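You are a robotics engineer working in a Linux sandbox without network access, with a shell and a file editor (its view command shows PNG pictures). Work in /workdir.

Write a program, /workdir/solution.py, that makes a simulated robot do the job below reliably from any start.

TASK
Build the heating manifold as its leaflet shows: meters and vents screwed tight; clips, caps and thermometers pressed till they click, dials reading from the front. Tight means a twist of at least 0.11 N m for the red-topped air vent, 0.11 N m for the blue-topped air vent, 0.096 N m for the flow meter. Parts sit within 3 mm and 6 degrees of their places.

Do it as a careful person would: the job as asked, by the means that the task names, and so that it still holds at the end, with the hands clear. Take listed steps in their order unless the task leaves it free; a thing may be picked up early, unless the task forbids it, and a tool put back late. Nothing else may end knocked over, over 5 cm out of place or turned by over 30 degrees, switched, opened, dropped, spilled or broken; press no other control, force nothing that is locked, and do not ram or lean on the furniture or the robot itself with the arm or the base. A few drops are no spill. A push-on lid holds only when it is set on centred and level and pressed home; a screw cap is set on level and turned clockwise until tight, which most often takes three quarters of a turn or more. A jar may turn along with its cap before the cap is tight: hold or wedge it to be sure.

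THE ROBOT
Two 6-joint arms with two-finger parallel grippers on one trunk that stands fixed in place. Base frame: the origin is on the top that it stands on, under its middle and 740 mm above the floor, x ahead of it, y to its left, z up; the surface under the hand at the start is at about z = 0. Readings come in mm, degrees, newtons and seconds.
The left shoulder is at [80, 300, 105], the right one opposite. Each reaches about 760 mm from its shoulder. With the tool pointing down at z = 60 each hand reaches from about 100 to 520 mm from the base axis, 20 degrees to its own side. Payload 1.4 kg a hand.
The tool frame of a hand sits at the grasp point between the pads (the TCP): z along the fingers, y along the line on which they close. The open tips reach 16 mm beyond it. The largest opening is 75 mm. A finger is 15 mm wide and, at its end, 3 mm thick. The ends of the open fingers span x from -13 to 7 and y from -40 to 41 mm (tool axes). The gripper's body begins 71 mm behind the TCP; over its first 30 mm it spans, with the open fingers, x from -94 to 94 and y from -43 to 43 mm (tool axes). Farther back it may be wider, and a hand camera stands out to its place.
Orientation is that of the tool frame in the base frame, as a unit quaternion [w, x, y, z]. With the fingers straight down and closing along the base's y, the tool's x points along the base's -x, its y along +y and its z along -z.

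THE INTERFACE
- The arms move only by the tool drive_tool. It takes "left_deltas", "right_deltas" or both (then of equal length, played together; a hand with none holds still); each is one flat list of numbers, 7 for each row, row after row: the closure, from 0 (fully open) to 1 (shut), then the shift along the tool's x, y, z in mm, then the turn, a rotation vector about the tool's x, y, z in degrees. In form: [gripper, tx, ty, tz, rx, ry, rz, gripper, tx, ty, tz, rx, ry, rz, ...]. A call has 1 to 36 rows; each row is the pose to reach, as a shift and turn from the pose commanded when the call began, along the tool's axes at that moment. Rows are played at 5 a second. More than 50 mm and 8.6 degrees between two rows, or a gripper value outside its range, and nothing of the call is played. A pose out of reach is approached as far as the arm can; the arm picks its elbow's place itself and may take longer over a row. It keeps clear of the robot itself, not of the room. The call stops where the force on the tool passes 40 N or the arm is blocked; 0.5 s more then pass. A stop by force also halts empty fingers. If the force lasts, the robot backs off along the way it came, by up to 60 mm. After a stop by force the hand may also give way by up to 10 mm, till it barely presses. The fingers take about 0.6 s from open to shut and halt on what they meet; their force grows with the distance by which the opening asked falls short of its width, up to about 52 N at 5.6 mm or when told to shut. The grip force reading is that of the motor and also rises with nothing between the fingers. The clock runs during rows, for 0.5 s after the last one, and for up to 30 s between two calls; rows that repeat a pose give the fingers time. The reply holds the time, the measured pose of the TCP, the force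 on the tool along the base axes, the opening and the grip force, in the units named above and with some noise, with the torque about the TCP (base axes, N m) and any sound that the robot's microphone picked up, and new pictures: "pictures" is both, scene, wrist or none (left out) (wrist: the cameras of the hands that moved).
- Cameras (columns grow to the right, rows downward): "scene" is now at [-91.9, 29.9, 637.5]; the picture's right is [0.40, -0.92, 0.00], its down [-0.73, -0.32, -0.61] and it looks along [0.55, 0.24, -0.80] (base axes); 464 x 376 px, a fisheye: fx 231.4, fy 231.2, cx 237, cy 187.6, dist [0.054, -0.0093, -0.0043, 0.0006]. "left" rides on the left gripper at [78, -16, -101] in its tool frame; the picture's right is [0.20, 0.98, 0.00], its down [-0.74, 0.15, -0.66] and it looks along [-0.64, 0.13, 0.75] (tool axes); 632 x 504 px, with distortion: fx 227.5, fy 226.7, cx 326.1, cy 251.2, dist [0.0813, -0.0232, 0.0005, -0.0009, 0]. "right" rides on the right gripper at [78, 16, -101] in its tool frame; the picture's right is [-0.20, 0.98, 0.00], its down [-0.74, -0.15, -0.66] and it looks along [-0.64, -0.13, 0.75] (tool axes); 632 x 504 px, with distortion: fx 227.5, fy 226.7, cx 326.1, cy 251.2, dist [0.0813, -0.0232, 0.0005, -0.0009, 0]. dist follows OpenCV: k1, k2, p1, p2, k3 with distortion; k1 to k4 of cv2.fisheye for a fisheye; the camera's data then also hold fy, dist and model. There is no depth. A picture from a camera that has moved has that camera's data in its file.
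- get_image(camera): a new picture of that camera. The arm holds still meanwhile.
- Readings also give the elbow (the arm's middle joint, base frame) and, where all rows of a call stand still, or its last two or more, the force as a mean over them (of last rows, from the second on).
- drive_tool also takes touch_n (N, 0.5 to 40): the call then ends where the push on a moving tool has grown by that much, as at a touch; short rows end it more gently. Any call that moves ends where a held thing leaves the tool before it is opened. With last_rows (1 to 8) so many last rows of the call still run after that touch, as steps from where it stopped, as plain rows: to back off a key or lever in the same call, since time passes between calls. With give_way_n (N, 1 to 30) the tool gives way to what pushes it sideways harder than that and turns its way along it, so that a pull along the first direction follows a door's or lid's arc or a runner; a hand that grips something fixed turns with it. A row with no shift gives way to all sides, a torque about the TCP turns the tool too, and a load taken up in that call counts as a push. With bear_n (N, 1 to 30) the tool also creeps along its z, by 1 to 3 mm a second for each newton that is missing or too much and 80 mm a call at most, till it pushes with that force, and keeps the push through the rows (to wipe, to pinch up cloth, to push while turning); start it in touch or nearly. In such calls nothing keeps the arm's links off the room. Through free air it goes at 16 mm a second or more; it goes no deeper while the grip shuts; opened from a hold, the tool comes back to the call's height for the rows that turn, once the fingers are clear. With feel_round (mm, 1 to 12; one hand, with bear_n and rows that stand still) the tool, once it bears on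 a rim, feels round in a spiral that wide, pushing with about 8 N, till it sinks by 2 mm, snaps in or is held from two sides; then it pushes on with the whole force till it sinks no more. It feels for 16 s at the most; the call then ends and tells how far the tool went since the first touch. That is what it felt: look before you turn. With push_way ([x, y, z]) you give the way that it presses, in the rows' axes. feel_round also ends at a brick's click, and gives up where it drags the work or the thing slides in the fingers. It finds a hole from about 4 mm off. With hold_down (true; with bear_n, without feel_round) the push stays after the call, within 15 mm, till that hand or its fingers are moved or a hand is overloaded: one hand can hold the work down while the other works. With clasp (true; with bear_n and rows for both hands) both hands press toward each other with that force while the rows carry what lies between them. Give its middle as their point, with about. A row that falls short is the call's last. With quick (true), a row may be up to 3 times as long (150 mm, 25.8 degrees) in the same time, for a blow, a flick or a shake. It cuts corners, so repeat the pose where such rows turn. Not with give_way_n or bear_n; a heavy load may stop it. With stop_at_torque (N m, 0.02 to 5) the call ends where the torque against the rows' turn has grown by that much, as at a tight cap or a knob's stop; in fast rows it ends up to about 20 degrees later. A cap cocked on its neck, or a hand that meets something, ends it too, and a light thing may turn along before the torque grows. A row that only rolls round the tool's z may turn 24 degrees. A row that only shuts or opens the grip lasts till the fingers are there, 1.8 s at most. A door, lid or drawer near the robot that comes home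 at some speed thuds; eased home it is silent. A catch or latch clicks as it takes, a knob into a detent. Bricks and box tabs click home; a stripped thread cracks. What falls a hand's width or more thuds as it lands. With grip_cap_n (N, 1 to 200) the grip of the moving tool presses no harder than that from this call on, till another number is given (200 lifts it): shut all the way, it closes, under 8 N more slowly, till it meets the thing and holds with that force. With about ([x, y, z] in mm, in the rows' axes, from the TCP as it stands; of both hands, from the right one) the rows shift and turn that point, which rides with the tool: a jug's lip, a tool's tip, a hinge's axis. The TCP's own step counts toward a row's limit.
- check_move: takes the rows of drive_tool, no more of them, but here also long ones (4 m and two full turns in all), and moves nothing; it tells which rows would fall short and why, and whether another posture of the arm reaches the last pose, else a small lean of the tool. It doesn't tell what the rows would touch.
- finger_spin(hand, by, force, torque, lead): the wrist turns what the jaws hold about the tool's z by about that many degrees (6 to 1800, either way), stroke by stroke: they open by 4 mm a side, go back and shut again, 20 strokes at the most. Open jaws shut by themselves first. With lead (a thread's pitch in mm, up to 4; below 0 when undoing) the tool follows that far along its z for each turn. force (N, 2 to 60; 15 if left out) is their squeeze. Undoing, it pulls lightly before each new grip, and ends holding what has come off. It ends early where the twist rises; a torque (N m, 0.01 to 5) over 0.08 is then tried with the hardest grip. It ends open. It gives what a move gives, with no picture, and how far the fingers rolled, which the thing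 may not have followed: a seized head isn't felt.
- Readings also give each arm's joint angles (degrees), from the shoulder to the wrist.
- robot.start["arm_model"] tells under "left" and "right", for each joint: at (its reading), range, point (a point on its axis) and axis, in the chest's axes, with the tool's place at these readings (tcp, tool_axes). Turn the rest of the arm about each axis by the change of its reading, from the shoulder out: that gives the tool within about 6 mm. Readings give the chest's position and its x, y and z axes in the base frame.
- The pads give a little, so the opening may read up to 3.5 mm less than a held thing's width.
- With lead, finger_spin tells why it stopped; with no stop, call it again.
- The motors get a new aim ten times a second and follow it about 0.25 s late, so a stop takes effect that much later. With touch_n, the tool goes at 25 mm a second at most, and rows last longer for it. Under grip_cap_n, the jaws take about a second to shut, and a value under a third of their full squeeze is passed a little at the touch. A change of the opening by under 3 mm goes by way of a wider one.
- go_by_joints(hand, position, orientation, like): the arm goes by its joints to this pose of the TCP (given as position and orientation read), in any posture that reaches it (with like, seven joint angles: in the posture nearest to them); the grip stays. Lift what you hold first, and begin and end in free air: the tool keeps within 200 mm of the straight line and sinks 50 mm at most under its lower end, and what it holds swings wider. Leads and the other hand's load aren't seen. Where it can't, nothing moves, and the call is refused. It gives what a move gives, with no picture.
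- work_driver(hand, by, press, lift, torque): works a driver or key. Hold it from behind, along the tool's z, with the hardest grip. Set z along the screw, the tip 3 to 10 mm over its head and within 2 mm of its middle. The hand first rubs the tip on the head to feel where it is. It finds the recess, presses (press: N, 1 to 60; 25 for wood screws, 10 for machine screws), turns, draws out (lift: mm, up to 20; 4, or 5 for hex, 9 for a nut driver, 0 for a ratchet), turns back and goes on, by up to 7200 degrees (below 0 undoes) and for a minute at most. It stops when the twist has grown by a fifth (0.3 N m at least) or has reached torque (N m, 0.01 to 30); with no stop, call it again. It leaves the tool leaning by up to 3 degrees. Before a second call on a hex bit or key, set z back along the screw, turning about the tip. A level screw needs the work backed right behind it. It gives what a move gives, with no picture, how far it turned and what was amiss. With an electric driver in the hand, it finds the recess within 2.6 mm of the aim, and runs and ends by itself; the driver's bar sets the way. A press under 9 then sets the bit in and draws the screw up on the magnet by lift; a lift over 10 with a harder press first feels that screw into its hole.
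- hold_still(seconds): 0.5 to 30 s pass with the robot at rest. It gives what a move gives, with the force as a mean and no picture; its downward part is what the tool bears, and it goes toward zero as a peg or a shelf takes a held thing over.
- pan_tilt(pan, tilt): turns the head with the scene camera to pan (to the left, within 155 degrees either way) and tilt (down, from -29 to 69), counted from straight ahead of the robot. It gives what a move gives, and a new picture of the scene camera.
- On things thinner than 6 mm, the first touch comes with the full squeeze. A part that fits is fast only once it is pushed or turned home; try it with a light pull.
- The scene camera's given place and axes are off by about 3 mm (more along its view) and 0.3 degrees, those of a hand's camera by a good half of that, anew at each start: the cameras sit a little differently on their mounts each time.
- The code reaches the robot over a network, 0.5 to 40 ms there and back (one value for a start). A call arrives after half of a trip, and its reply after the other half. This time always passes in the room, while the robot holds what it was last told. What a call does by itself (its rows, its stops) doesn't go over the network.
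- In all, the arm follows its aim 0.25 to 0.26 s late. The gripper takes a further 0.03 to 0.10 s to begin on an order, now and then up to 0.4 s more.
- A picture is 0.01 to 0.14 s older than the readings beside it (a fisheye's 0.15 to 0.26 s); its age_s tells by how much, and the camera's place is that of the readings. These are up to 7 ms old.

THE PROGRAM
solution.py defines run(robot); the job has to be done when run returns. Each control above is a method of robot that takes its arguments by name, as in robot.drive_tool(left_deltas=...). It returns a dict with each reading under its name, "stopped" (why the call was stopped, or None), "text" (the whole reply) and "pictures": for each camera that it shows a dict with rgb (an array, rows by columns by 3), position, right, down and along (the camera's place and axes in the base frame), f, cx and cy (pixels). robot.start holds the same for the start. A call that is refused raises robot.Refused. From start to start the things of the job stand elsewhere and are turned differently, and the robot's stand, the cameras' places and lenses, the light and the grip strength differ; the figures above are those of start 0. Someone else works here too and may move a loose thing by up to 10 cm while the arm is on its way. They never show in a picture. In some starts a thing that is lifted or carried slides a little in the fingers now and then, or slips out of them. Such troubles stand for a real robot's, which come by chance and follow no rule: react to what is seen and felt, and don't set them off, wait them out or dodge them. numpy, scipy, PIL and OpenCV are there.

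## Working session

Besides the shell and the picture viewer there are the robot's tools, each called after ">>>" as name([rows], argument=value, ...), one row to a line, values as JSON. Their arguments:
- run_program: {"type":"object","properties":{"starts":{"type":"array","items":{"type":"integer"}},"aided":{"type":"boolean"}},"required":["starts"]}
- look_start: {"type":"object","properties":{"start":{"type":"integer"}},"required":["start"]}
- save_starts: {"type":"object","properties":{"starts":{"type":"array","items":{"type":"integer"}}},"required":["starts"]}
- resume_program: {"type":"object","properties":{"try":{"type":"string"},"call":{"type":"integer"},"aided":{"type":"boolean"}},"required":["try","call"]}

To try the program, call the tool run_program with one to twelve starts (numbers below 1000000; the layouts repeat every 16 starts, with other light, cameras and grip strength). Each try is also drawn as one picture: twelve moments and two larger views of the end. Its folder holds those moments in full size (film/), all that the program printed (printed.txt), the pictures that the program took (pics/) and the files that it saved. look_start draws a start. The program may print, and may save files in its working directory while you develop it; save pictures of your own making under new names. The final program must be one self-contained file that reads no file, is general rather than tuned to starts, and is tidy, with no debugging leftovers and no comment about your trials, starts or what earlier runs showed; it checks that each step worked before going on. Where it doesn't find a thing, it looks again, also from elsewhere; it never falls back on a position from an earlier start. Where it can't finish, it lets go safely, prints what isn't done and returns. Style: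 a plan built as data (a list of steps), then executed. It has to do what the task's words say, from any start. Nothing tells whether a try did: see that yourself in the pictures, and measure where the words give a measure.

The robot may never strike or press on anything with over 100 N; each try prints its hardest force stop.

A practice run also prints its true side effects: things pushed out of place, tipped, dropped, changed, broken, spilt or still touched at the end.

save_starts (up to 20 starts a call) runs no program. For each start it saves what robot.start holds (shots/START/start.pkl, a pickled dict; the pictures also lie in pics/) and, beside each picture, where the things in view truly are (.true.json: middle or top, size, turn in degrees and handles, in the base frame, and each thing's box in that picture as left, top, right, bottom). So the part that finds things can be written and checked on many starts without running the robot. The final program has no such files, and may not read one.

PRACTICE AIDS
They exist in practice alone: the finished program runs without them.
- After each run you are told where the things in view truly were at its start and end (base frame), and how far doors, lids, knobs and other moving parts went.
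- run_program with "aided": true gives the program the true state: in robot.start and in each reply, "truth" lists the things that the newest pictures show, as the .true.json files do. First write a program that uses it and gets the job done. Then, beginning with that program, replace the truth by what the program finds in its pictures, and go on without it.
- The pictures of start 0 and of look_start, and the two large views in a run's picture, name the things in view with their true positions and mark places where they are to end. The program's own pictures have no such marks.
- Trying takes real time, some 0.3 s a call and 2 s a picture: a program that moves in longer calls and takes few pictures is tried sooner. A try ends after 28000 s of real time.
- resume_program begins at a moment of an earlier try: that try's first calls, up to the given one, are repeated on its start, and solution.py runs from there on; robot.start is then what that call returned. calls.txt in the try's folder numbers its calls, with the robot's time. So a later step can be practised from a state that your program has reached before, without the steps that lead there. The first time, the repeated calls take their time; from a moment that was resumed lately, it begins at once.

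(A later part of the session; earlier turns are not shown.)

```bash
cd /workdir; cat src/50_kinematics.py src/60_arm.py
```

```text
# ---------------------------------------------------------------------------
# Arm kinematics, and the estimate of what the arms' readings leave out
# ---------------------------------------------------------------------------

JOINTS = [0, 1, 3, 4, 5, 6]


def turns(axis, angles):
    """Rotation matrices about one axis, for an array of angles."""
    cross = np.cross(np.eye(3), axis)
    angles = np.asarray(angles)[..., None, None] * RAD
    return np.eye(3) + np.sin(angles) * cross + (1 - np.cos(angles)) * (cross @ cross)


def turned(matrices, vectors):
    return (matrices @ vectors[..., None])[..., 0]


def signed_angle(a, b, axis):
    return np.arctan2((np.cross(a, b) * axis).sum(-1), (a * b).sum(-1)) / RAD


def screws(points, axes, origin):
    """Columns of the twists, at the origin, of one degree about each axis."""
    return np.c_[np.cross(axes, origin - points) * RAD, axes].T


class Kinematics:
    """A yaw joint, three parallel pitch joints and a wrist of two joints whose axes meet."""

    def __init__(self, start, side):
        model = start["arm_model"][side]
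        chest = np.array(start["chest position"])
        self.at, self.range = np.array(model["at"])[JOINTS], np.array(model["range"])[JOINTS]
        self.points, self.axes = np.array(model["point"])[JOINTS] + chest, unit(np.array(model["axis"])[JOINTS])
        self.tool = pose(model["tcp"] + chest, Rotation.from_matrix(np.array(model["tool_axes"]).T).as_matrix())
        self.base = self.points[0] * [1, 1, 0]
        self.wrist = self.points[5] + self.axes[5] * ((self.points[4] - self.points[5]) @ self.axes[5])

    def forward(self, angles):
        """The tool's pose, and a point and the axis of each joint."""
        frame, points, axes = np.eye(4), [], []
        for point, axis, change in zip(self.points, self.axes, angles - self.at):
            points.append(apply(frame, point))
            axes.append(frame[:3, :3] @ axis)
            turn = rot(axis * change)
            frame = frame @ pose(point - turn @ point, turn)
        return frame @ self.tool, np.array(points), np.array(axes)

    def inverse(self, poses):
        """Joint angles for an array of tool poses, and how far, roughly in degrees, the arm is from stretched."""
        yaw_axis, across, side_axis, roll_axis = self.axes[[0, 1, 4, 5]]
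        motion = poses @ inv(self.tool)
        wrist = motion[..., :3, :3] @ self.wrist + motion[..., :3, 3] - self.base
        yaw = signed_angle((self.wrist - self.base) * [1, 1, 0], wrist * [1, 1, 0], yaw_axis)
        back = turns(yaw_axis, -yaw)
        spin, wrist = back @ motion[..., :3, :3], turned(back, wrist) + self.base
        roll_now = spin @ roll_axis
        side_now = unit(np.cross(across, roll_now)) * np.sign(np.cross(across, roll_axis) @ side_axis)
        pitch = signed_angle(side_axis, side_now, across)
        pitched = turns(across, pitch)
        side = signed_angle(pitched @ roll_axis, roll_now, side_now)
        roll = signed_angle(side_now, spin @ side_axis, roll_now)
        upper, fore = np.diff(self.points[1:4], axis=0)
        reach = wrist + pitched @ (self.points[3] - self.wrist) - self.points[1]
        cosine = (norm(reach) ** 2 - upper @ upper - fore @ fore) / (2 * norm(upper) * norm(fore))
        elbow = np.arccos(np.clip(cosine, -1, 1)) / RAD - signed_angle(upper, fore, across)
        shoulder = signed_angle(upper + turns(across, elbow) @ fore, reach, across)
        angles = self.at + np.stack([yaw, shoulder, elbow, pitch - shoulder - elbow, side, roll], -1)
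        return angles, (0.99 - cosine) * 200

    def skeleton(self, angles):
        """The shoulder, the elbow and the forearm's end for an array of joint angles."""
        change, across = angles - self.at, self.axes[1]
        upper, fore = np.diff(self.points[1:4], axis=0)
        elbow = self.points[1] + turns(across, change[..., 1]) @ upper
        end = elbow + turns(across, change[..., 1] + change[..., 2]) @ fore
        yaw = turns(self.axes[0], change[..., 0])
        return [turned(yaw, point - self.base) + self.base for point in (self.points[1] + 0 * elbow, elbow, end)]

    def exact(self, frame):
        """The joint angles of one pose, polished."""
        angles = self.inverse(frame)[0]
        reached, points, axes = self.forward(angles)
        jacobian = screws(points, axes, reached[:3, 3])
        step = np.linalg.solve(jacobian.T @ jacobian + 1e-3 * np.eye(6), jacobian.T @ twist_to(reached, frame))
        return angles + np.clip(step, -1, 1)


class Estimate:
    """A Kalman filter over the errors of the arms and cameras and the places of the landmarks."""

    def __init__(self):
        self.mean, self.cov = np.zeros(0), np.zeros((0, 0))

    def add(self, mean, spread):
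        index = np.arange(len(mean)) + len(self.mean)
        self.mean, self.cov = np.r_[self.mean, mean], np.pad(self.cov, (0, len(mean)))
        self.reset(index, mean, spread)
        return index

    def reset(self, index, mean, spread):
        self.mean[index], self.cov[index], self.cov[:, index] = mean, 0, 0
        self.cov[index, index] = np.square(spread)

    def update(self, measure, information):
        """Takes in a measurement; measure() gives its Jacobian and its residual at the present mean."""
        prior = self.mean.copy()
        for _ in range(3):
            jacobian, residual = measure()
            shared = self.cov @ jacobian.T
            gain = shared @ np.linalg.solve(np.eye(len(residual)) + information @ jacobian @ shared, information)
            self.mean = prior + gain @ (residual + jacobian @ (self.mean - prior))
        self.cov = self.cov - gain @ shared.T
        self.cov = (self.cov + self.cov.T) / 2


class ArmModel:
    """Where an arm truly is: its readings with joint offsets, sag, play, a shifted base and a camera mount."""

    PLAY = np.array([0.12, 0, 0, 0, 0.04, 0.04])
    LOCAL = np.array([0.5, 0.5, 0.4, 0.1, 0.1, 0.1])

    def __init__(self, start, side, estimate):
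        self.kin, self.estimate = Kinematics(start, side), estimate
        self.offsets = estimate.add(np.zeros(6), [1.5, 1.0, 1.0, 2.0, 2.0, 2.0])
        self.sags = estimate.add([0, 0.06, 0.08, 0.3, 0.85, 0.6], [0, 0.03, 0.05, 0.1, 0.2, 0.4])
        self.stand = estimate.add(np.zeros(6), [7, 7, 3, 0.7, 0.7, 0.5])
        self.mount = estimate.add(np.zeros(6), [2, 1.5, 2.5, 0.25, 0.25, 0.25])
        self.local = estimate.add(np.zeros(6), self.LOCAL)
        self.camera = inv(read_pose(start, side)) @ Picture(start["pictures"][side]).given
        self.sense, self.load = np.zeros(6), 0.0

    def unsettle(self):
        """What held only for the last posture is forgotten."""
        self.estimate.reset(self.local, 0, self.LOCAL * (1 + self.load))

    def weights(self, angles):
        """The torque of gravity about each joint."""
        tool, points, axes = self.kin.forward(angles)
        masses = ((points[2], 1.0, 1), (points[3], 0.8, 2), (apply(tool, [-25, 0, -110]), 1.0, 5),
                  (tool[:3, 3], self.load, 5))
        return sum(mass * 9.81e-3 * (axes * np.cross(EZ, place - points)).sum(1) * (np.arange(6) <= last)
                   for place, mass, last in masses)

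    def slack(self, angles):
        mean = self.estimate.mean
        return mean[self.offsets] + mean[self.sags] * self.weights(angles) - self.PLAY * self.sense

    def footing(self):
        return moved(pose(self.kin.base), self.estimate.mean[self.stand]) @ pose(-self.kin.base)

    def tool_pose(self, angles):
        frame = self.footing() @ self.kin.forward(angles + self.slack(angles))[0]
        return moved(frame, self.estimate.mean[self.local])

    def camera_pose(self, angles):
        return self.tool_pose(angles) @ moved(self.camera, self.estimate.mean[self.mount])

    def camera_jacobian(self, angles):
        tool, points, axes = self.kin.forward(angles + self.slack(angles))
        eye = apply(tool, self.camera[:3, 3])
        jacobian = np.zeros((6, len(self.estimate.mean)))
        jacobian[:, self.offsets] = screws(points, axes, eye)
        jacobian[:, self.sags] = jacobian[:, self.offsets] * self.weights(angles)
        for index, origin, frame in ((self.stand, self.kin.base, np.eye(3)), (self.mount, eye, tool[:3, :3]),
                                     (self.local, tool[:3, 3], np.eye(3))):
            jacobian[:3, index[:3]] = frame
            jacobian[:, index[3:]] = screws(origin, frame.T, eye)
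        return jacobian

    def angles_for(self, frame):
        """The readings at which the tool truly has this pose."""
        angles = self.kin.exact(inv(self.footing()) @ moved(frame, -self.estimate.mean[self.local]))
        return angles - self.slack(angles)

    def reach(self, frames):
        """Rough readings for an array of true poses, and the degrees left to the nearest limit."""
        angles, stretch = self.kin.inverse(inv(self.footing()) @ frames)
        angles = angles - self.estimate.mean[self.offsets]
        margin = np.minimum(angles - self.kin.range[:, 0], self.kin.range[:, 1] - angles).min(-1)
        return angles, np.minimum(margin, stretch - 3 * abs(self.estimate.mean[self.offsets[2]]))


def read_pose(reply, side):
    w, x, y, z = reply[side + "_orientation"]
    return pose(reply[side + "_position"], Rotation.from_quat([x, y, z, w]).as_matrix())


# ---------------------------------------------------------------------------
# Moving an arm
# ---------------------------------------------------------------------------

FULL_OPENING = 75.0


def between(start, end, stride, turn=8.0):
    """Poses on the straight way from start to end, at most stride mm and turn degrees apart."""
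    twist = twist_to(start, end)
    count = int(max(norm(twist[:3]) / stride, norm(twist[3:]) / turn)) + 1
    return [moved(start, twist * (i + 1) / count) for i in range(count)]


class Arm:
    """One arm. Paths are lists of joint readings; poses are where the tool truly is."""

    STICK = np.array([0.18, 0.4, 0.35, 0.25, 0.15, 0.3])
    DRAG = np.array([0.1, 0.2, 0.25, 0.25, 0.1, 0.15])
    SPRINGS = np.array([80, 80, 80, 10, 10, 10]) * RAD

    def __init__(self, robot, side, estimate):
        self.robot, self.side, self.sign = robot, side, 1 if side == "left" else -1
        self.model = ArmModel(robot.start, side, estimate)
        self.kin = self.model.kin
        self.opening, self.heard, self.held, self.in_hand = FULL_OPENING, "", None, np.eye(4)
        self.parking = pose((130, 550 * self.sign, 200), rot(EZ * 75 * self.sign) @ rot(-EY * 20) @ DOWN)
        self.note(robot.start)
        self.aim = self.angles

    @property
    def pose(self):
        return self.model.tool_pose(self.angles)

    def note(self, reply):
        self.angles = self.kin.exact(read_pose(reply, self.side))
        self.width = reply[self.side + "_gripper_width"]
        self.reply, self.heard = reply, self.heard + " " + str(reply.get("heard", ""))

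    def send(self, aims, **options):
        """Plays a row for each aim, and more where they lie far apart. Tells whether all were played."""
        frames = [self.kin.forward(aim)[0] for aim in [self.aim, *aims]]
        rows = [frame for a, b in zip(frames, frames[1:]) for frame in between(a, b, 49, 8.5)]
        closure, origin = float(np.clip(1 - self.opening / FULL_OPENING, 0, 1)), frames[0]
        for first in range(0, len(rows), 36):
            steps = inv(origin) @ np.array(rows[first:first + 36])
            deltas = [float(x) for step in steps for x in (closure, *step[:3, 3], *rotvec(step[:3, :3]))]
            self.note(self.robot.drive_tool(**{self.side + "_deltas": deltas}, **options))
            if self.reply["stopped"] or "out of reach" in self.reply["text"]:
                self.aim = self.angles
                return False
            origin = origin @ steps[-1]
        self.aim = aims[-1]
        return True

    def led(self, path):
        """The aims for a path: each joint's aim runs ahead by what its friction holds back."""
        aims, last = [], self.angles
        for angles in path:
            moving = abs(angles - last) > 0.25
            self.model.sense = np.where(moving, np.sign(angles - last), self.model.sense)
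            last = np.where(moving, angles, last)
            aims.append(angles + self.DRAG * self.model.sense * (last != self.angles))
        return aims

    def paced(self, corners, stride=42.0, turn=7.2):
        """A path through these joint readings, in rows that ease in and out."""
        corners = [self.angles, *corners]
        fine = np.vstack([np.linspace(a, b, 12, endpoint=False) for a, b in zip(corners, corners[1:])] + corners[-1:])
        poses = [self.kin.forward(angles)[0] for angles in fine]
        steps = np.array([twist_to(a, b) for a, b in zip(poses, poses[1:])])
        marks = np.r_[0, np.cumsum(np.maximum(norm(steps[:, :3]) / stride, norm(steps[:, 3:]) / turn) + 1e-6)]
        count = int(np.ceil(marks[-1] + 1))
        speeds = np.minimum(1, 0.5 * np.minimum(np.arange(count) + 1, count - np.arange(count)))
        wanted = np.cumsum(speeds) / speeds.sum() * marks[-1]
        return list(np.stack([np.interp(wanted, marks, joint) for joint in fine.T], 1))

    def follow(self, path, rest=1, **options):
        """Follows a path; tells whether it got to the end."""
        return self.send(self.led(path + path[-1:] * rest), **options)

    def arrive(self, path):
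        """Follows a path and shakes the joints free at its end, so that they come to rest at their aims."""
        done = self.send(self.led(path) + [path[-1] + self.STICK * k for k in (2, -1.8, 1.5, -1.2, 0.9, -0.5, 0, 0)])
        self.aim = self.angles
        return done

    def line(self, goal, stride=15.0, start=None):
        return [self.model.angles_for(frame) for frame in between(self.pose if start is None else start, goal, stride, 6)]

    def come_down(self, goal, height, within):
        """Comes straight down on a pose from this height, and once or twice more if it ends beside it."""
        aim = goal
        for _ in range(3):
            above = raised(aim, height)
            self.follow(self.line(above) + self.line(aim, max(2.5, height / 4), above), 0)
            error = twist_to(self.pose, goal)
            trace("came", error)
            if norm(error[:3] * [1, 1, 0.3]) < within:
                break
            aim, height = moved(aim, 0.7 * error), 6

    def pushing(self, angles, point, force):
        """By how much the aims must lie beyond these readings for the tool to push with this force."""
        _, points, axes = self.kin.forward(angles)
        return (np.cross(axes, point - points) @ force) / 1000 / self.SPRINGS

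    def open_to(self, opening):
        self.opening = opening
        self.send([self.aim] * 2)

    def bodies(self):
        fingers = [Body(FINGER_SHAPES[s], self.pose @ pose(EY * s * self.width / 2), True) for s in (-1, 1)]
        return fingers + [Body(PALM_SHAPE, self.pose, True)]

    def links(self):
        points = self.kin.forward(self.angles + self.model.slack(self.angles))[1]
        joints = [self.kin.base, *points[1:4], apply(self.pose, (-44, 0, -150))]
        return [Body([Lathe([(0, -40, HAND), (50, -40, HAND), (50, norm(b - a) + 30, HAND), (0, norm(b - a) + 30, HAND)],
                            a, unit(b - a))], np.eye(4)) for a, b in zip(joints, joints[1:])]

    def camera_pose(self):
        return self.model.camera_pose(self.angles)

    def camera_jacobian(self):
        return self.model.camera_jacobian(self.angles)

    def picture(self):
        return Picture(self.robot.get_image(camera=self.side)["pictures"][self.side])


class Head:
    """The scene camera."""

    def __init__(self, estimate):
        self.estimate, self.error = estimate, estimate.add(np.zeros(6), [3, 3, 4, 0.3, 0.3, 0.3])
        self.given = np.eye(4)

    def take(self, reply):
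        picture = Picture(reply["pictures"]["scene"])
        self.given = picture.given
        return picture

    def camera_pose(self):
        return moved(self.given, self.estimate.mean[self.error])

    def camera_jacobian(self):
        return np.eye(len(self.estimate.mean))[self.error]
```

```bash
cd /workdir; cat src/65_world.py src/70_finding.py
```

```text
# ---------------------------------------------------------------------------
# What is where, and how much room there is around it
# ---------------------------------------------------------------------------

PLANAR = np.eye(6)[:, [0, 1, 5]]
CELL, CORNER, CELLS = 2.0, np.array([-240.0, -900.0]), (560, 930)
GRID = np.stack(np.meshgrid(*[np.arange(n) * CELL + c for n, c in zip(CELLS, CORNER)], indexing="ij"), -1)
MARGINS = np.array([1, 2, 4, 6, 9, 13, 18, 24])


def level_pose(x, y, z, yaw):
    return pose((x, y, z), rot(EZ * yaw))


def cells_of(points):
    cells = np.clip(np.rint((points[..., :2] - CORNER) / CELL).astype(int), 0, np.array(CELLS) - 1)
    return cells[..., 0], cells[..., 1]


class Thing(Body):
    """A part, the plate or a tray. One that serves as a landmark has its place in the estimate."""

    def __init__(self, shape, frame, kind=None, holes=()):
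        super().__init__(shape, frame)
        self.kind, self.holes = kind, holes
        self.index, self.fitted, self.relief = None, False, (None, None)

    @property
    def middle(self):
        return apply(self.pose, self.kind.middle)

    @property
    def upright(self):
        return self.pose[2, 2] > 0.95

    @property
    def spun(self):
        """Whether its outline stays the same as it turns about the vertical."""
        return (self.kind.round or self.kind in DIALS) and abs(self.pose[2, 2]) > 0.95

    def place(self):
        return np.r_[self.pose[:2, 3], heading(self.pose[:, 0])]

    def tops(self):
        """The cells that it covers and its height over them."""
        if self.relief[0] is None or abs(apply(self.relief[0], np.eye(3) * 150) - apply(self.pose, np.eye(3) * 150)).max() > 0.5:
            outline = self.edges(EZ * 1e4)[0]
            xs, ys = [np.arange(cell.min(), cell.max() + 1) for cell in cells_of(outline)]
            grid = np.stack(np.meshgrid(xs, ys, indexing="ij"), -1).reshape(-1, 2)
            eye = np.r_[outline.mean(0)[:2], 1e5]
            rays = unit(np.c_[grid * CELL + CORNER, np.zeros(len(grid))] - eye)
            depth = cast([self], eye, rays)[0]
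            hit = np.isfinite(depth)
            self.relief = self.pose, (grid[hit, 0], grid[hit, 1], eye[2] + depth[hit] * rays[hit, 2])
        return self.relief[1]


class Room:
    """A map of heights, swollen by each of the margins."""

    def __init__(self, heights):
        self.heights = heights
        layers = []
        for margin in MARGINS:
            kernel = cv2.getStructuringElement(cv2.MORPH_ELLIPSE, (2 * int(margin / CELL) + 1,) * 2)
            layers.append(cv2.dilate(heights, kernel) + np.float32(margin))
        self.layers = np.stack(layers, -1)

    def around(self, points):
        """The margin that each point keeps."""
        return np.r_[0, MARGINS][(points[..., 2:] > self.layers[cells_of(points)]).sum(-1)]


class World:
    """The things on the table."""

    def __init__(self):
        self.estimate = Estimate()
        self.plate, self.trays, self.parts, self.searching = None, [], [], True
        self.clutter = np.float32(np.where(GRID[..., 0] > 500, 400, 0))
        self.refuted = []
        self.bare, self.field = np.zeros(CELLS, bool), np.zeros(CELLS, bool)

    @property
    def things(self):
        return [thing for thing in [self.plate, *self.trays, *self.parts] if thing and not thing.held]

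    def missing(self):
        return [kind for kind in KINDS if sum(part.kind is kind for part in self.parts) < kind.count]

    def room(self, without=()):
        """The room for the arms. During a search, a part may stand anywhere."""
        return Room(np.maximum(self.heights(without), np.float32(70 * self.searching)))

    def heights(self, without=(), clutter=True):
        heights = self.clutter * clutter
        for thing in self.things:
            if thing not in without:
                x, y, z = thing.tops()
                heights[x, y] = np.maximum(heights[x, y], z)
        return heights

    def mark(self, thing, spread):
        """Makes a landmark of a thing, known to within this spread of x, y and yaw."""
        if thing.index is None:
            thing.index = self.estimate.add(thing.place(), spread)
        self.estimate.reset(thing.index, thing.place(), spread)

    def sync(self):
        for thing in self.things:
            if thing.index is not None:
                x, y, yaw = self.estimate.mean[thing.index]
                thing.pose = level_pose(x, y, thing.pose[2, 3], yaw)

    def locate(self, picture, camera, hand=()):
        """Lays the landmarks on the picture, and learns from that where they and the camera are."""
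        estimate = self.estimate
        marks = [thing for thing in self.things if thing.index is not None]
        others = [thing for thing in self.things if thing.index is None] + list(hand)
        picture.pose = camera.camera_pose()

        def jacobian():
            return np.vstack([camera.camera_jacobian()] + [np.eye(len(estimate.mean))[m.index] for m in marks])

        cov = jacobian() @ estimate.cov @ jacobian().T * 2 + 1e-6 * np.eye(6 + 3 * len(marks))
        bounds = [0, *range(6, len(cov) + 1, 3)]
        roots = [np.linalg.cholesky(cov[a:b, a:b]) for a, b in zip(bounds, bounds[1:])]
        state, gained, support, weight = fit(picture, marks, others, roots[0], [PLANAR @ r for r in roots[1:]])
        good = support @ weight > max(25, 0.3 * weight.sum())
        if good:
            root = block_diag(*roots)
            beyond = root @ (np.linalg.solve(gained + 1e-4 * np.eye(len(state)), gained @ state + state) - state)
            eye, places = picture.pose, [m.place() for m in marks]

            def measure():
                errors = [wrap(place - estimate.mean[m.index]) for place, m in zip(places, marks)]
                return jacobian(), np.concatenate([twist_to(camera.camera_pose(), eye), *errors]) + beyond

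            estimate.update(measure, np.linalg.inv(root).T @ gained @ np.linalg.inv(root) / 4)
        self.sync()
        picture.pose = camera.camera_pose()
        return good

    def sight(self, picture, part, spread, hand):
        """Fits a resting part to the picture, and tells how well its edges were met."""
        others = [thing for thing in self.things if thing is not part] + hand
        turning = 0 if part.spun else spread * 40 / part.kind.radius
        support = fit(picture, [part], others, None, [PLANAR * [spread, spread, turning]])[2][0]
        if part.kind in DIALS and part.upright:
            part.pose = part.pose @ about_z(dial_spin(picture, part))
        return support


# ---------------------------------------------------------------------------
# Finding the plate, the trays, the clutter and the parts
# ---------------------------------------------------------------------------


def from_above(view, layer, z):
    """A layer of a view's pixels laid on the cells at this height, and which of the cells it shows."""
    points = np.dstack([GRID[::2, ::2], np.full(GRID[::2, ::2].shape[:2], z)])
    pixels = view.picture.project(points)
    rays = unit(points - view.eye)
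    shown = view.picture.inside(pixels) & (rays[..., 2] < -0.35) & (rays @ view.picture.pose[:3, 2] > 0.4)
    pixels = pixels.astype(np.float32)
    shown &= cv2.remap(np.uint8(view.masked), pixels, None, cv2.INTER_NEAREST) == 0
    maps = [cv2.remap(np.float32(layer), pixels, None, cv2.INTER_LINEAR) * shown, np.float32(shown)]
    return [cv2.warpAffine(m, np.eye(2, 3) * 2, CELLS[::-1]) for m in maps]


def find_board(views, material, size, z, allowed):
    """The pose of a rectangle of this material on the table, with its middle in an allowed cell."""
    evidence = sum(from_above(view, np.clip(view.likes[material] - view.likes[TABLE], -SURE, SURE), z)[0]
                   for view in views)
    local = np.stack(np.mgrid[-110:111, -110:111], -1) * CELL
    best = -np.inf, None
    for yaw in np.arange(-36, 37, 1.5):
        beyond = (abs(local @ rot(EZ * yaw)[:2, :2]) - np.array(size) / 2).max(-1)
        kernel = np.float32(np.where(beyond > 0, -1.0 * (beyond < 16), np.where(beyond > -16, 1, 0.3)))
        scores = np.where(allowed, cv2.filter2D(evidence, -1, kernel), -np.inf)
        cell = np.unravel_index(scores.argmax(), CELLS)
        best = max(best, (scores[cell], level_pose(*GRID[cell], 0, yaw)), key=lambda found: found[0])
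    return best[1]


def find_kit(world, views):
    """Finds the plate ahead of the robot, the bars' tray on its left and the small parts' tray on its right."""
    x, y = GRID.transpose(2, 0, 1)
    ahead = (x > 140) & (x < 560)
    world.plate = Thing(PLATE_SHAPE, find_board(views, SLATE, PLATE_SIZE, PLATE_TOP, ahead & (abs(y) < 450)))
    for side, (size, holes) in zip((1, -1), TRAYS):
        beside = ahead & (abs(y - world.plate.pose[1, 3] - side * 340) < 120)
        frame = find_board(views, WOOD, size, TRAY_TOP, beside)
        world.trays.append(Thing(tray_shape(*size, holes), frame, holes=holes))
    for thing in world.things:
        world.mark(thing, [8, 8, 2.5])


def disc(radius):
    return cv2.getStructuringElement(cv2.MORPH_ELLIPSE, (2 * int(radius / CELL) + 1,) * 2)


def map_clutter(world, views):
    """Whatever is neither bare table nor the kit, nor as small as a part, is kept clear of."""
    for view in views:
        table = cv2.medianBlur(np.uint8(view.likes[TABLE] > view.likes[1:].max(0)), 5)
        world.bare |= from_above(view, table, 0)[0] > 0.5
    world.bare |= cv2.dilate(np.uint8(world.heights(clutter=False) > 0), disc(6)) > 0
    bare = cv2.morphologyEx(np.uint8(world.bare), cv2.MORPH_OPEN, disc(4))
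    bare = cv2.morphologyEx(bare, cv2.MORPH_CLOSE, disc(22)) > 0
    x, y = apply(inv(world.plate.pose), np.dstack([GRID, np.zeros(CELLS)]))[..., :2].transpose(2, 0, 1)
    tall = ((x > 100) & (abs(y) < 290)) | (GRID[..., 0] > np.percentile(GRID[bare][:, 0], 99))
    world.clutter = np.float32(np.where(bare, 0, np.where(tall, 400, 100)))
    for place, radius, height in (((0, 0), 55, 600), ((60, 300), 60, 160), ((60, -300), 60, 160)):
        world.clutter[norm(GRID - place) < radius] = height
    islands = cv2.connectedComponents(np.uint8(world.clutter > 0))[1]
    world.field = ~np.isin(islands, np.r_[islands[0, 0], islands[world.clutter > 100]])


def poses_of(kind):
    """The ways in which a part may rest, each at some turns about the vertical."""
    yaws = np.arange(0, 180 if kind is CLIP else 360, min(30, 900 / kind.radius))
    return [about_z(yaw) @ rest for rest in kind.rests for yaw in ([0] if Thing((), rest, kind).spun else yaws)]


def lattice(reach, step):
    line = np.arange(-reach, reach + 0.01, step)
    return np.array([(x, y, 0) for x in line for y in line])


COARSE, MEDIUM, FINE = lattice(21, 3), lattice(10, 2), lattice(3, 1)


@dataclass
class Guess:
    """A part that may rest at this level, and how much of the views it would explain."""

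    gain: float = -np.inf
    part: Thing = None
    level: float = 0.0


def best_of(guesses):
    return max(guesses, key=lambda guess: guess.gain, default=Guess())


class Search:
    """Explains the odd patches in some views by parts that rest on the table, the trays or the plate."""

    def __init__(self, world):
        self.world, self.views, self.doubtful, self.demand = world, [], [], 1.0
        self.holes = np.array([apply(tray.pose, (x, y, 0)) for tray in world.trays for x, y, _ in tray.holes])
        self.ground = np.zeros(CELLS)

    def add(self, views):
        """Takes in new views and looks in them for the parts that are missing."""
        world = self.world
        self.ground = np.where(world.field, 0.0, -1.0)
        for board, top in [(world.plate, PLATE_TOP)] + [(tray, TRAY_TOP) for tray in world.trays]:
            self.ground[board.tops()[:2]] = top
        for view in views:
            view.reset(world.things, cv2.erode(np.uint8(world.field), disc(4)) > 0)
        self.views += views
        for material, among in [(RED, BARS), (BLUE, BARS)] + [(m, KINDS[2:]) for m in (RED, BLUE, BLACK, BRASS)]:
            for view, pixel in itertools.islice(self.signs(views, material), 30):
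                kinds = [kind for kind in world.missing() if kind in among and material in kind.signs]
                if not kinds:
                    break
                self.judge(best_of([self.explain(view, pixel, material, kind) for kind in kinds]))
        doubtful, self.doubtful = self.doubtful, []
        sunk = [Guess(0, Thing(INSERT.shape, pose(hole + EZ * (TRAY_TOP - INSERT.sink)), INSERT), TRAY_TOP - INSERT.sink)
                for hole in self.holes]
        for guess in sorted(doubtful, key=lambda guess: -guess.gain) + sunk:
            if guess.part.kind in world.missing():
                self.judge(self.polish(guess, self.clearest(guess.part.middle)))

    def signs(self, views, material):
        """Odd patches, the largest first, and no more than three for one place."""
        patches = [(radius, view, pixel) for view in views for pixel, radius in zip(*view.patches(material))]
        rays = []
        for radius, view, pixel in sorted(patches, key=lambda patch: -patch[0]):
            ray = np.vstack([view.picture.on_level(pixel, z) for z in range(10, 71, 6)])
            plausible = 1.5 < radius / view.scale(ray[3]) < 25 and view.odd(material, *pixel)
            if plausible and sum(norm(ray - other).min() < 9 for other in rays) < 3:
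                rays.append(ray)
                yield view, pixel

    def clearest(self, point):
        """The views that show a point from nearest by."""
        return [view for view in sorted(self.views, key=lambda view: -view.shows(point))[:4] if view.shows(point)]

    def shifted(self, part, level, views, shifts):
        """The best of some shifts of a part, among those at which something bears it at this level."""
        places = (part.pose[:3, 3] if part.upright else part.middle) + shifts
        if level in (0, PLATE_TOP, TRAY_TOP):
            shifts = shifts[self.ground[cells_of(places)] == level]
        else:
            shifts = shifts[norm((places[:, None] - self.holes)[..., :2]).min(1) < 2.5]
        if not len(shifts) or not views:
            return Guess()
        gains = sum(view.gains(part, shifts)[0] for view in views) * (1 if part.upright else 0.9)
        return Guess(gains.max(), Thing(part.shape, moved(part.pose, shifts[gains.argmax()]), part.kind), level)

    def explain(self, view, pixel, material, kind):
        """The best guess at a part of this kind whose sign is at this pixel."""
        tries = {}
        for frame in poses_of(kind):
            sign = apply(frame, kind.signs[material])
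            for level in {0, PLATE_TOP, TRAY_TOP, TRAY_TOP - kind.sink * (frame[2, 2] > 0.95)}:
                part = Thing(kind.shape, moved(frame, view.picture.on_level(pixel, level + sign[2])[0] - sign), kind)
                guess = self.shifted(part, level, [view], COARSE)
                ways = (level, *frame[2, :3].round(), abs(frame[2, 2]) < 0.95 and frame[0, 2] > 0)
                tries[ways] = best_of([guess, tries.get(ways, Guess())])
        tries = [guess for guess in sorted(tries.values(), key=lambda guess: -guess.gain)[:5] if guess.gain > 0]
        views = self.clearest(tries[0].part.middle) if tries else []
        return best_of([self.polish(guess, views) for guess in tries])

    def polish(self, guess, views):
        best = self.shifted(guess.part, guess.level, views, MEDIUM)
        for step in (1, 0.4, 0) if best.part and not best.part.spun else (0,) * bool(best.part):
            part = best.part
            for yaw in np.unique([-step, step]) * min(12, 400 / part.kind.radius):
                frame = pose(part.middle) @ about_z(yaw) @ pose(-part.middle) @ part.pose
                best = best_of([best, self.shifted(Thing(part.shape, frame, part.kind), best.level, views, FINE)])
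        return best

    def judge(self, guess):
        """Takes a guess into the world if its colours and its outline are confirmed from near enough."""
        part = guess.part
        views = self.clearest(part.middle) if guess.gain > 0 else []
        gains = np.array([view.gains(part)[:, 0] for view in views] + [(0, 30)])
        share = gains[:, 0].sum() / gains[:, 1].sum()
        if share < 0.22 or any(part.kind is kind and norm(part.middle - place) < 8 for kind, place in self.world.refuted):
            return
        fits = [(0, part.pose)]
        for i in np.argsort(-gains[:-1, 1])[:2]:
            if views[i].scale(part.middle) > 0.45:
                part.pose = fits[0][1]
                fits.append((self.world.sight(views[i].picture, part, 1.5, views[i].robot), part.pose))
        support, part.pose = max(fits, key=lambda one: one[0])
        trace("offer", part, (guess.gain, share), support)
        if support > 0.25 and share + support > self.demand:
            self.world.parts.append(part)
            for view in self.views:
                view.draw(part)
        elif (support > 0.2 or len(fits) == 1) and all(norm(part.middle - old.part.middle) > 10 for old in self.doubtful):
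            self.doubtful.append(guess)

    def interest(self, overview):
        """How much a closer look is worth at each cell: where the overview is odd or blind, and at doubtful parts."""
        odd = cv2.medianBlur(np.uint8((overview.best - overview.expected > 20) & ~overview.taken), 3)
        odd, shown = from_above(overview, odd, 12)
        interest = cv2.dilate(odd, disc(10)) + 0.1 * (1.1 - shown)
        for guess in self.doubtful:
            interest += 3 * (norm(GRID - guess.part.middle[:2]) < 16)
        return interest * (self.ground >= 0) * (GRID[..., 0] > 0)
```

```bash
cd /workdir; cat src/75_planning.py src/80_looking.py
```

```text
# ---------------------------------------------------------------------------
# Choosing grips and ways
# ---------------------------------------------------------------------------

PLAY = 12.0
TUCKED = np.array([0, -12, 85, 62, 90, 0])


def finger_points():
    """Points on a finger whose inner face is at y = 0."""
    points = []
    for z in (16, 11, 5, -2, -10, -19, -28, -38, -50, -62):
        back, inner, outer = [np.interp(-z, -FINGER[:, 0], column) for column in FINGER.T[1:]]
        xs = np.linspace(back, FINGER_FRONT, int((FINGER_FRONT - back) / 9) + 2)
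        points += [(x, outer, z) for x in xs] + [(x, inner, z) for x in xs[[0, -1]]]
    return np.array(points)


def body_points(sign):
    """Points on the palm, the camera and the wrist."""
    palm = itertools.product(np.linspace(-94, 8, 8), np.linspace(-44, 44, 7), (-70,))
    rim = itertools.product((-94, 8), np.linspace(-44, 44, 5), (-88, -106))
    camera = itertools.product((62, 78, 94), np.array([-18, 0, 18]) - 16 * sign, (-85, -101, -119))
    bracket = itertools.product((25, 44), (-25, 0, 25), (-100, -125))
    wrist = [(36 * np.cos(a) - 44, 36 * np.sin(a), z) for a in np.arange(8) * np.pi / 4 for z in (-135, -165, -200)]
    return np.array([*palm, *rim, *camera, *bracket, *wrist], float)


FINGER_POINTS = finger_points()
BODY_POINTS = {sign: body_points(sign) for sign in (-1, 1)}


def spread_out(frames, points):
    return points @ np.swapaxes(frames[..., :3, :3], -1, -2) + frames[..., None, :3, 3]


def segment_distance(points, start, end):
    way = (end - start)[..., None, :]
    along = np.clip(((points - start[..., None, :]) * way).sum(-1) / (way * way).sum(-1), 0, 1)
    return norm(points - start[..., None, :] - along[..., None] * way)


def hand_margins(arm, room, frames, opening):
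    """The least room that the fingertips, the fingers and the rest of the arm have at each pose."""
    finger = FINGER_POINTS + EY * opening / 2
    fingers = np.minimum(*[room.around(spread_out(frames, finger * [1, side, 1])) for side in (-1, 1)])
    tips = FINGER_POINTS[:, 2] > 0
    points = spread_out(frames, BODY_POINTS[arm.sign])
    shoulder, elbow, end = arm.kin.skeleton(arm.model.reach(frames)[0])
    own = np.minimum(segment_distance(points[..., ::2, :], shoulder, elbow),
                     segment_distance(points[..., ::2, :], shoulder * 0 + arm.kin.base, shoulder)).min(-1) - 56
    across = unit(np.cross(end - shoulder, EZ))
    forearm = np.stack([elbow + (end - elbow) * t + across * y - EZ * 40 for t in (0, 0.4, 0.7, 1) for y in (-35, 0, 35)], -2)
    body = np.minimum(room.around(np.concatenate([points, forearm], -2)).min(-1), own)
    return np.stack([fingers[..., tips].min(-1), fingers[..., ~tips].min(-1), body], -1)


def crowding(margins):
    """What it costs to have so little room; infinite if the hand would touch."""
    cost = (np.array([2.0, 8.0, 24.0]) / np.maximum(margins, 0.5)).sum(-1)
    return np.where((margins >= [1, 2, 6]).all(-1), cost, np.inf)


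def raised(frames, height):
    out = np.array(frames)
    out[..., 2, 3] += height
    return out


def withdrawn(arm, frames, rise):
    """The poses from which the hand comes down on these: above and behind them, leaning as the wrist needs."""
    out = raised(frames, rise)
    out[..., :3, 3] += 50 * unit(EZ - out[..., :3, 2])
    lean = np.clip(arm.model.reach(out)[0][..., 3] - 82, 0, 15) * 1.5
    across = unit(np.cross(out[..., :3, 3] - arm.kin.base, EZ))
    out[..., :3, :3] = Rotation.from_rotvec(across * lean[..., None] * RAD).as_matrix() @ out[..., :3, :3]
    return out


def station_costs(arm, room, frames, opening, rise):
    """What it costs the arm to work at each of these poses, coming down the last rise mm straight."""
    stages = np.stack([frames, raised(frames, rise / 2), raised(frames, rise), withdrawn(arm, frames, rise)], 1)
    angles, spare = arm.model.reach(stages)
    spare = np.where(abs(angles[:, 0] - angles[:, -1]).max(-1) < 60, spare.min(1), 0)
    costs, able = np.full(len(frames), np.inf), spare > 2
    costs[able] = crowding(hand_margins(arm, room, stages[able], opening).min(1)) + 12 / spare[able]
    return costs


def grip_costs(arm, room, kind, frame, rise):
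    """For each grip of a part at this pose: its least cost, and the tool's pose for that."""
    frames = frame @ kind.turns @ np.array([grip.frame for grip in kind.grips])[:, None]
    widths = np.array([grip.width for grip in kind.grips])
    costs = np.zeros(frames.shape[:2])
    for width in set(widths):
        some = frames[widths == width]
        costs[widths == width] = station_costs(arm, room, some.reshape(-1, 4, 4), width + PLAY, rise).reshape(len(some), -1)
    costs += (frames[..., 2, 1] / 0.25) ** 2
    return costs.min(1), frames[np.arange(len(frames)), costs.argmin(1)]


def stopovers(room, part):
    """Free places on the table where a part may be set down, upright or lying as it does."""
    grid = np.array([(x, y, 0) for x in range(140, 560, 20) for y in range(-560, 561, 20)], float)
    bare = room.layers[..., -1] <= MARGINS[-1]
    ring = np.array([rot(EZ * a) @ EX * 25 for a in range(0, 360, 60)])
    grid = grid[bare[cells_of(grid[:, None] + ring)].all(1)]
    spots = []
    for wish in ((200, 0), (200, 120), (200, -120), (330, 0), (220, -300), (220, 300), (330, -430), (330, 430)):
        spots += sorted(grid.tolist(), key=lambda spot: norm(np.array(spot[:2]) - wish))[:1]
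    kind, frames = part.kind, []
    lying = max(kind.rests, key=lambda rest: rest[2, :3] @ part.pose[2, :3] if not kind.round else -abs(rest[2, 2] - part.pose[2, 2]))
    for rest in [np.eye(4)] + ([] if part.upright else [lying]):
        yaws = [0] if kind.round and abs(rest[2, 2]) > 0.95 else range(0, 360, 45)
        frames += [level_pose(*spot, yaw) @ rest for spot in sorted(set(map(tuple, spots))) for yaw in yaws]
    return [frame for frame in frames if bare[cells_of(apply(frame, kind.hull))].all()]


@dataclass
class Transfer:
    """One carrying of a part: by which arm and grip, from which pose of the tool, to which pose of the part."""

    arm: Arm
    grip: Grip
    start: np.ndarray
    goal: np.ndarray
    final: bool
    cost: float


def choose_transfer(arms, room, part, seat, rise, penalties):
    """The first transfer of the cheapest way of a part to its seat, with up to two stopovers."""
    kind = part.kind
    own = np.array([grip.cost + penalties.get(grip, 0) for grip in kind.grips])

    def costs(frame, height):
        return np.array([grip_costs(arm, room, kind, frame, height)[0] for arm in arms])

    start, tools = map(np.array, zip(*[grip_costs(arm, room, kind, part.pose, LIFT) for arm in arms]))
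    start += own / 2 + np.array([[penalties.get(arm, 0)] for arm in arms])
    ends = [costs(seat, rise) + own]
    goals = [seat]
    if (start + ends[0]).min() > STOPOVER + 10:
        stops = stopovers(room, part)
        at = [costs(stop, LIFT) + own / 4 for stop in stops]
        direct = [(cost + ends[0]).min() + STOPOVER for cost in at]
        onward = np.min([cost + rest for cost, rest in zip(at, direct)] + ends, 0)
        ends += [cost + (cost + onward).min() + STOPOVER for cost in at]
        goals += stops
    totals = start + np.array(ends)
    goal, arm, grip = np.unravel_index(totals.argmin(), totals.shape)
    if np.isfinite(totals.min()):
        return Transfer(arms[arm], kind.grips[grip], tools[arm, grip], goals[goal], goal == 0, totals.min())


LIFT, STOPOVER = 16.0, 14.0


def free_way(arm, room, goal):
    """The corners of a way through free air to these joint readings: over an arch, if need be."""
    best = -np.inf, None
    for tuck, lift in ((0, 0), (0, 6), (0.15, 6), (0, 12), (0.3, 12), (0.6, 8), (0.3, 22), (1, 0), (1, 15)):
        corners = [end + tuck * (TUCKED - end) * [0, 1, 1, 1, 1, 0] + lift * np.array([0, -1, 0, 1, 0, 0])
                   for end in (arm.angles, goal)]
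        corners = [*np.clip(corners, *(arm.kin.range + [4, -4]).T), goal] if tuck or lift else [goal]
        frames = np.array([arm.model.tool_pose(angles) for angles in arm.paced(corners, 14, 5)])
        margins = hand_margins(arm, room, frames, arm.width).min(-1)
        if arm.held:
            load = spread_out(frames @ arm.in_hand, arm.held.kind.hull)
            margins = np.minimum(margins, room.around(load).min(-1))
        ends = np.minimum(norm(frames[:, :3, 3] - frames[0, :3, 3]), norm(frames[:, :3, 3] - frames[-1, :3, 3]))
        spare = (margins - np.clip(ends / 3, 1, 18)).min()
        if spare >= 0:
            return corners
        best = max(best, (spare, corners), key=lambda way: way[0])
    return best[1]


# ---------------------------------------------------------------------------
# Going about and looking
# ---------------------------------------------------------------------------


class Trouble(Exception):
    """Something did not go as planned."""


def reaching(arm, place, tilt, roll, lean=0):
    """A tool pose at a place: tilted away from the arm's base, leaning sideways and rolled about itself."""
    turn = rot(EZ * heading(np.array(place) - arm.kin.base)) @ rot(-EY * tilt) @ rot(EX * lean)
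    return pose(place, turn @ rot(EZ * roll) @ DOWN)


class Lookout:
    """The poses from which a hand's camera can survey the table, and what it sees from them."""

    def __init__(self, arm):
        self.arm, self.lens = arm, Picture(arm.robot.start["pictures"][arm.side])
        self.lens.pose = arm.camera_pose()
        self.blind = cv2.dilate(np.uint8(View(self.lens, arm.bodies()).masked), np.ones((31, 31))) > 0
        self.lens.pose = np.eye(4)
        random = np.random.default_rng(0)
        draws = random.uniform((-100, 170, 140, -5, -100, -30), (100, 560, 220, 35, 100, 30), (3000, 6))
        self.frames = np.array([reaching(arm, arm.kin.base + rot(EZ * bearing) @ (reach, 0, z), *turns)
                                for bearing, reach, z, *turns in draws])
        self.frames = self.frames[(arm.model.reach(self.frames)[1] > 10) & (self.frames[:, 1, 3] * arm.sign > -150)]

    def clarity(self, frames, points):
        """How well each point shows from each tool pose, from 0 to 1."""
        cameras = frames @ self.arm.model.camera
        rays = points - cameras[:, None, :3, 3]
        pixels = self.lens.project(rays @ cameras[:, :3, :3])
        u, v = np.clip(pixels, 0, self.lens.size - 1).astype(int).transpose(2, 0, 1)
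        shown = self.lens.inside(pixels, 25) & ~self.blind[v, u]
        return shown * np.clip((500 - norm(rays)) / 200, 0, 1) * np.clip((-unit(rays)[..., 2] - 0.45) / 0.35, 0, 1)

    def best(self, room, points, worth):
        """The free pose that shows most of what is worth seeing, and how much that is."""
        values = self.clarity(self.frames, points) @ worth
        order = np.argsort(-values)[:150]
        free = (hand_margins(self.arm, room, self.frames[order], FULL_OPENING) >= 18).all(-1)
        best = order[free.argmax()]
        return values[best] * free.any(), self.frames[best]


class Scout:
    """Two arms that take turns, and the cameras."""

    def __init__(self, robot):
        self.robot, self.world = robot, World()
        self.arms = [Arm(robot, side, self.world.estimate) for side in ("left", "right")]
        self.head, self.lookouts = Head(self.world.estimate), [Lookout(arm) for arm in self.arms]

    def in_view_of(self, arm):
        if arm.held:
            arm.held.pose = arm.pose @ arm.in_hand
        return arm.bodies() + [arm.held] * bool(arm.held)

    def view(self, picture):
        return View(picture, [body for arm in self.arms for body in arm.links() + self.in_view_of(arm)])

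    def look(self, arm):
        """A picture from a hand, located by the landmarks in it."""
        arm.model.unsettle()
        picture = arm.picture()
        self.world.locate(picture, arm, self.in_view_of(arm))
        return picture

    def overview(self):
        view = self.view(self.head.take(self.robot.pan_tilt(pan=0, tilt=55)))
        if self.world.plate:
            self.world.locate(view.picture, self.head, view.robot)
        return view

    def travel(self, arm, goal, then=None):
        """Takes the hand through free air to a pose, and then straight on to another."""
        for other in self.arms:
            if other is not arm and goal is not arm.parking:
                self.park(other)
        arm.model.unsettle()
        path = arm.paced(free_way(arm, self.world.room(), arm.model.angles_for(goal)))
        if not (arm.follow(path) if then is None else arm.arrive(path + arm.line(then, 15, goal))):
            raise Trouble("the arm was stopped on its way")

    def park(self, arm):
        if norm(twist_to(arm.pose, arm.parking)[:3]) > 30:
            self.travel(arm, arm.parking)

    def survey(self):
        """Finds the kit, learns where the arms truly are by looking at it, and finds the parts."""
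        world = self.world
        views = [self.view(self.head.take(self.robot.start))]
        for arm in self.arms:
            self.park(arm)
        overview = self.overview()
        find_kit(world, [*views, overview])
        if not world.locate(overview.picture, self.head, overview.robot):
            raise Trouble("the plate and the trays are not to be seen")
        world.mark(world.plate, [0.01] * 3)
        map_clutter(world, [*views, overview])
        views = []
        for arm in self.arms[::-1]:
            for place, tilt, roll in CHECK_VIEWS:
                place = apply(world.plate.pose, np.array(place) * [1, arm.sign, 1])
                frames = np.array([reaching(arm, place, more, roll * arm.sign) for more in range(tilt, 70, 2)])
                able = (arm.model.reach(frames)[1] > 5) & (hand_margins(arm, world.room(), frames, FULL_OPENING) > 12).all(-1)
                if able.any():
                    self.travel(arm, frames[able.argmax()])
                    views.append(self.view(self.look(arm)))
            views.append(self.overview())
        overview.picture.pose = self.head.camera_pose()
        self.hunt([overview, *views])

    def hunt(self, views, near=None):
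        """Looks from one place after another till no part is missing. The first view is an overview."""
        world, search = self.world, Search(self.world)
        world.searching, unseen, arm = True, np.ones(CELLS)[::5, ::5], None
        points = np.dstack([GRID[::5, ::5], unseen * 20])
        try:
            for count in range(HUNT_VIEWS + 1):
                map_clutter(world, views)
                search.demand = max(1 - 0.03 * count, 0.7)
                search.add(views)
                if not world.missing() or count == HUNT_VIEWS:
                    break
                interest = search.interest(search.views[0])
                if near is not None:
                    interest *= 1 + 5 * (norm(GRID - near[:2]) < 130)
                worth = (interest[::5, ::5] * unseen).ravel()
                chosen = np.argsort(-worth)[:500]
                offers = [(*lookout.best(world.room(), points.reshape(-1, 3)[chosen], worth[chosen]), lookout)
                          for lookout in self.lookouts]
                _, frame, lookout = max(offers, key=lambda offer: offer[0] * (1.5 if offer[2].arm is arm else 1))
                arm = lookout.arm
                arm.opening = FULL_OPENING
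                trace("hunt", [kind.name for kind in world.missing()], arm.side, frame[:3, 3], len(search.doubtful))
                self.travel(arm, frame)
                views = [self.view(self.look(arm))]
                unseen *= 1 - 0.9 * lookout.clarity(frame[None], points.reshape(-1, 3)).reshape(unseen.shape)
            map_clutter(world, [])
            keep_views(search)
        finally:
            world.searching = False


# Views of the kit that show an arm's errors: a place over the plate on the arm's side, a least tilt and a roll.
CHECK_VIEWS = [((20, 330, 165), 15, -50), ((-30, 250, 140), 5, 60), ((0, 100, 140), 10, -80), ((20, 0, 130), 15, 80)]
HUNT_VIEWS = 14
```

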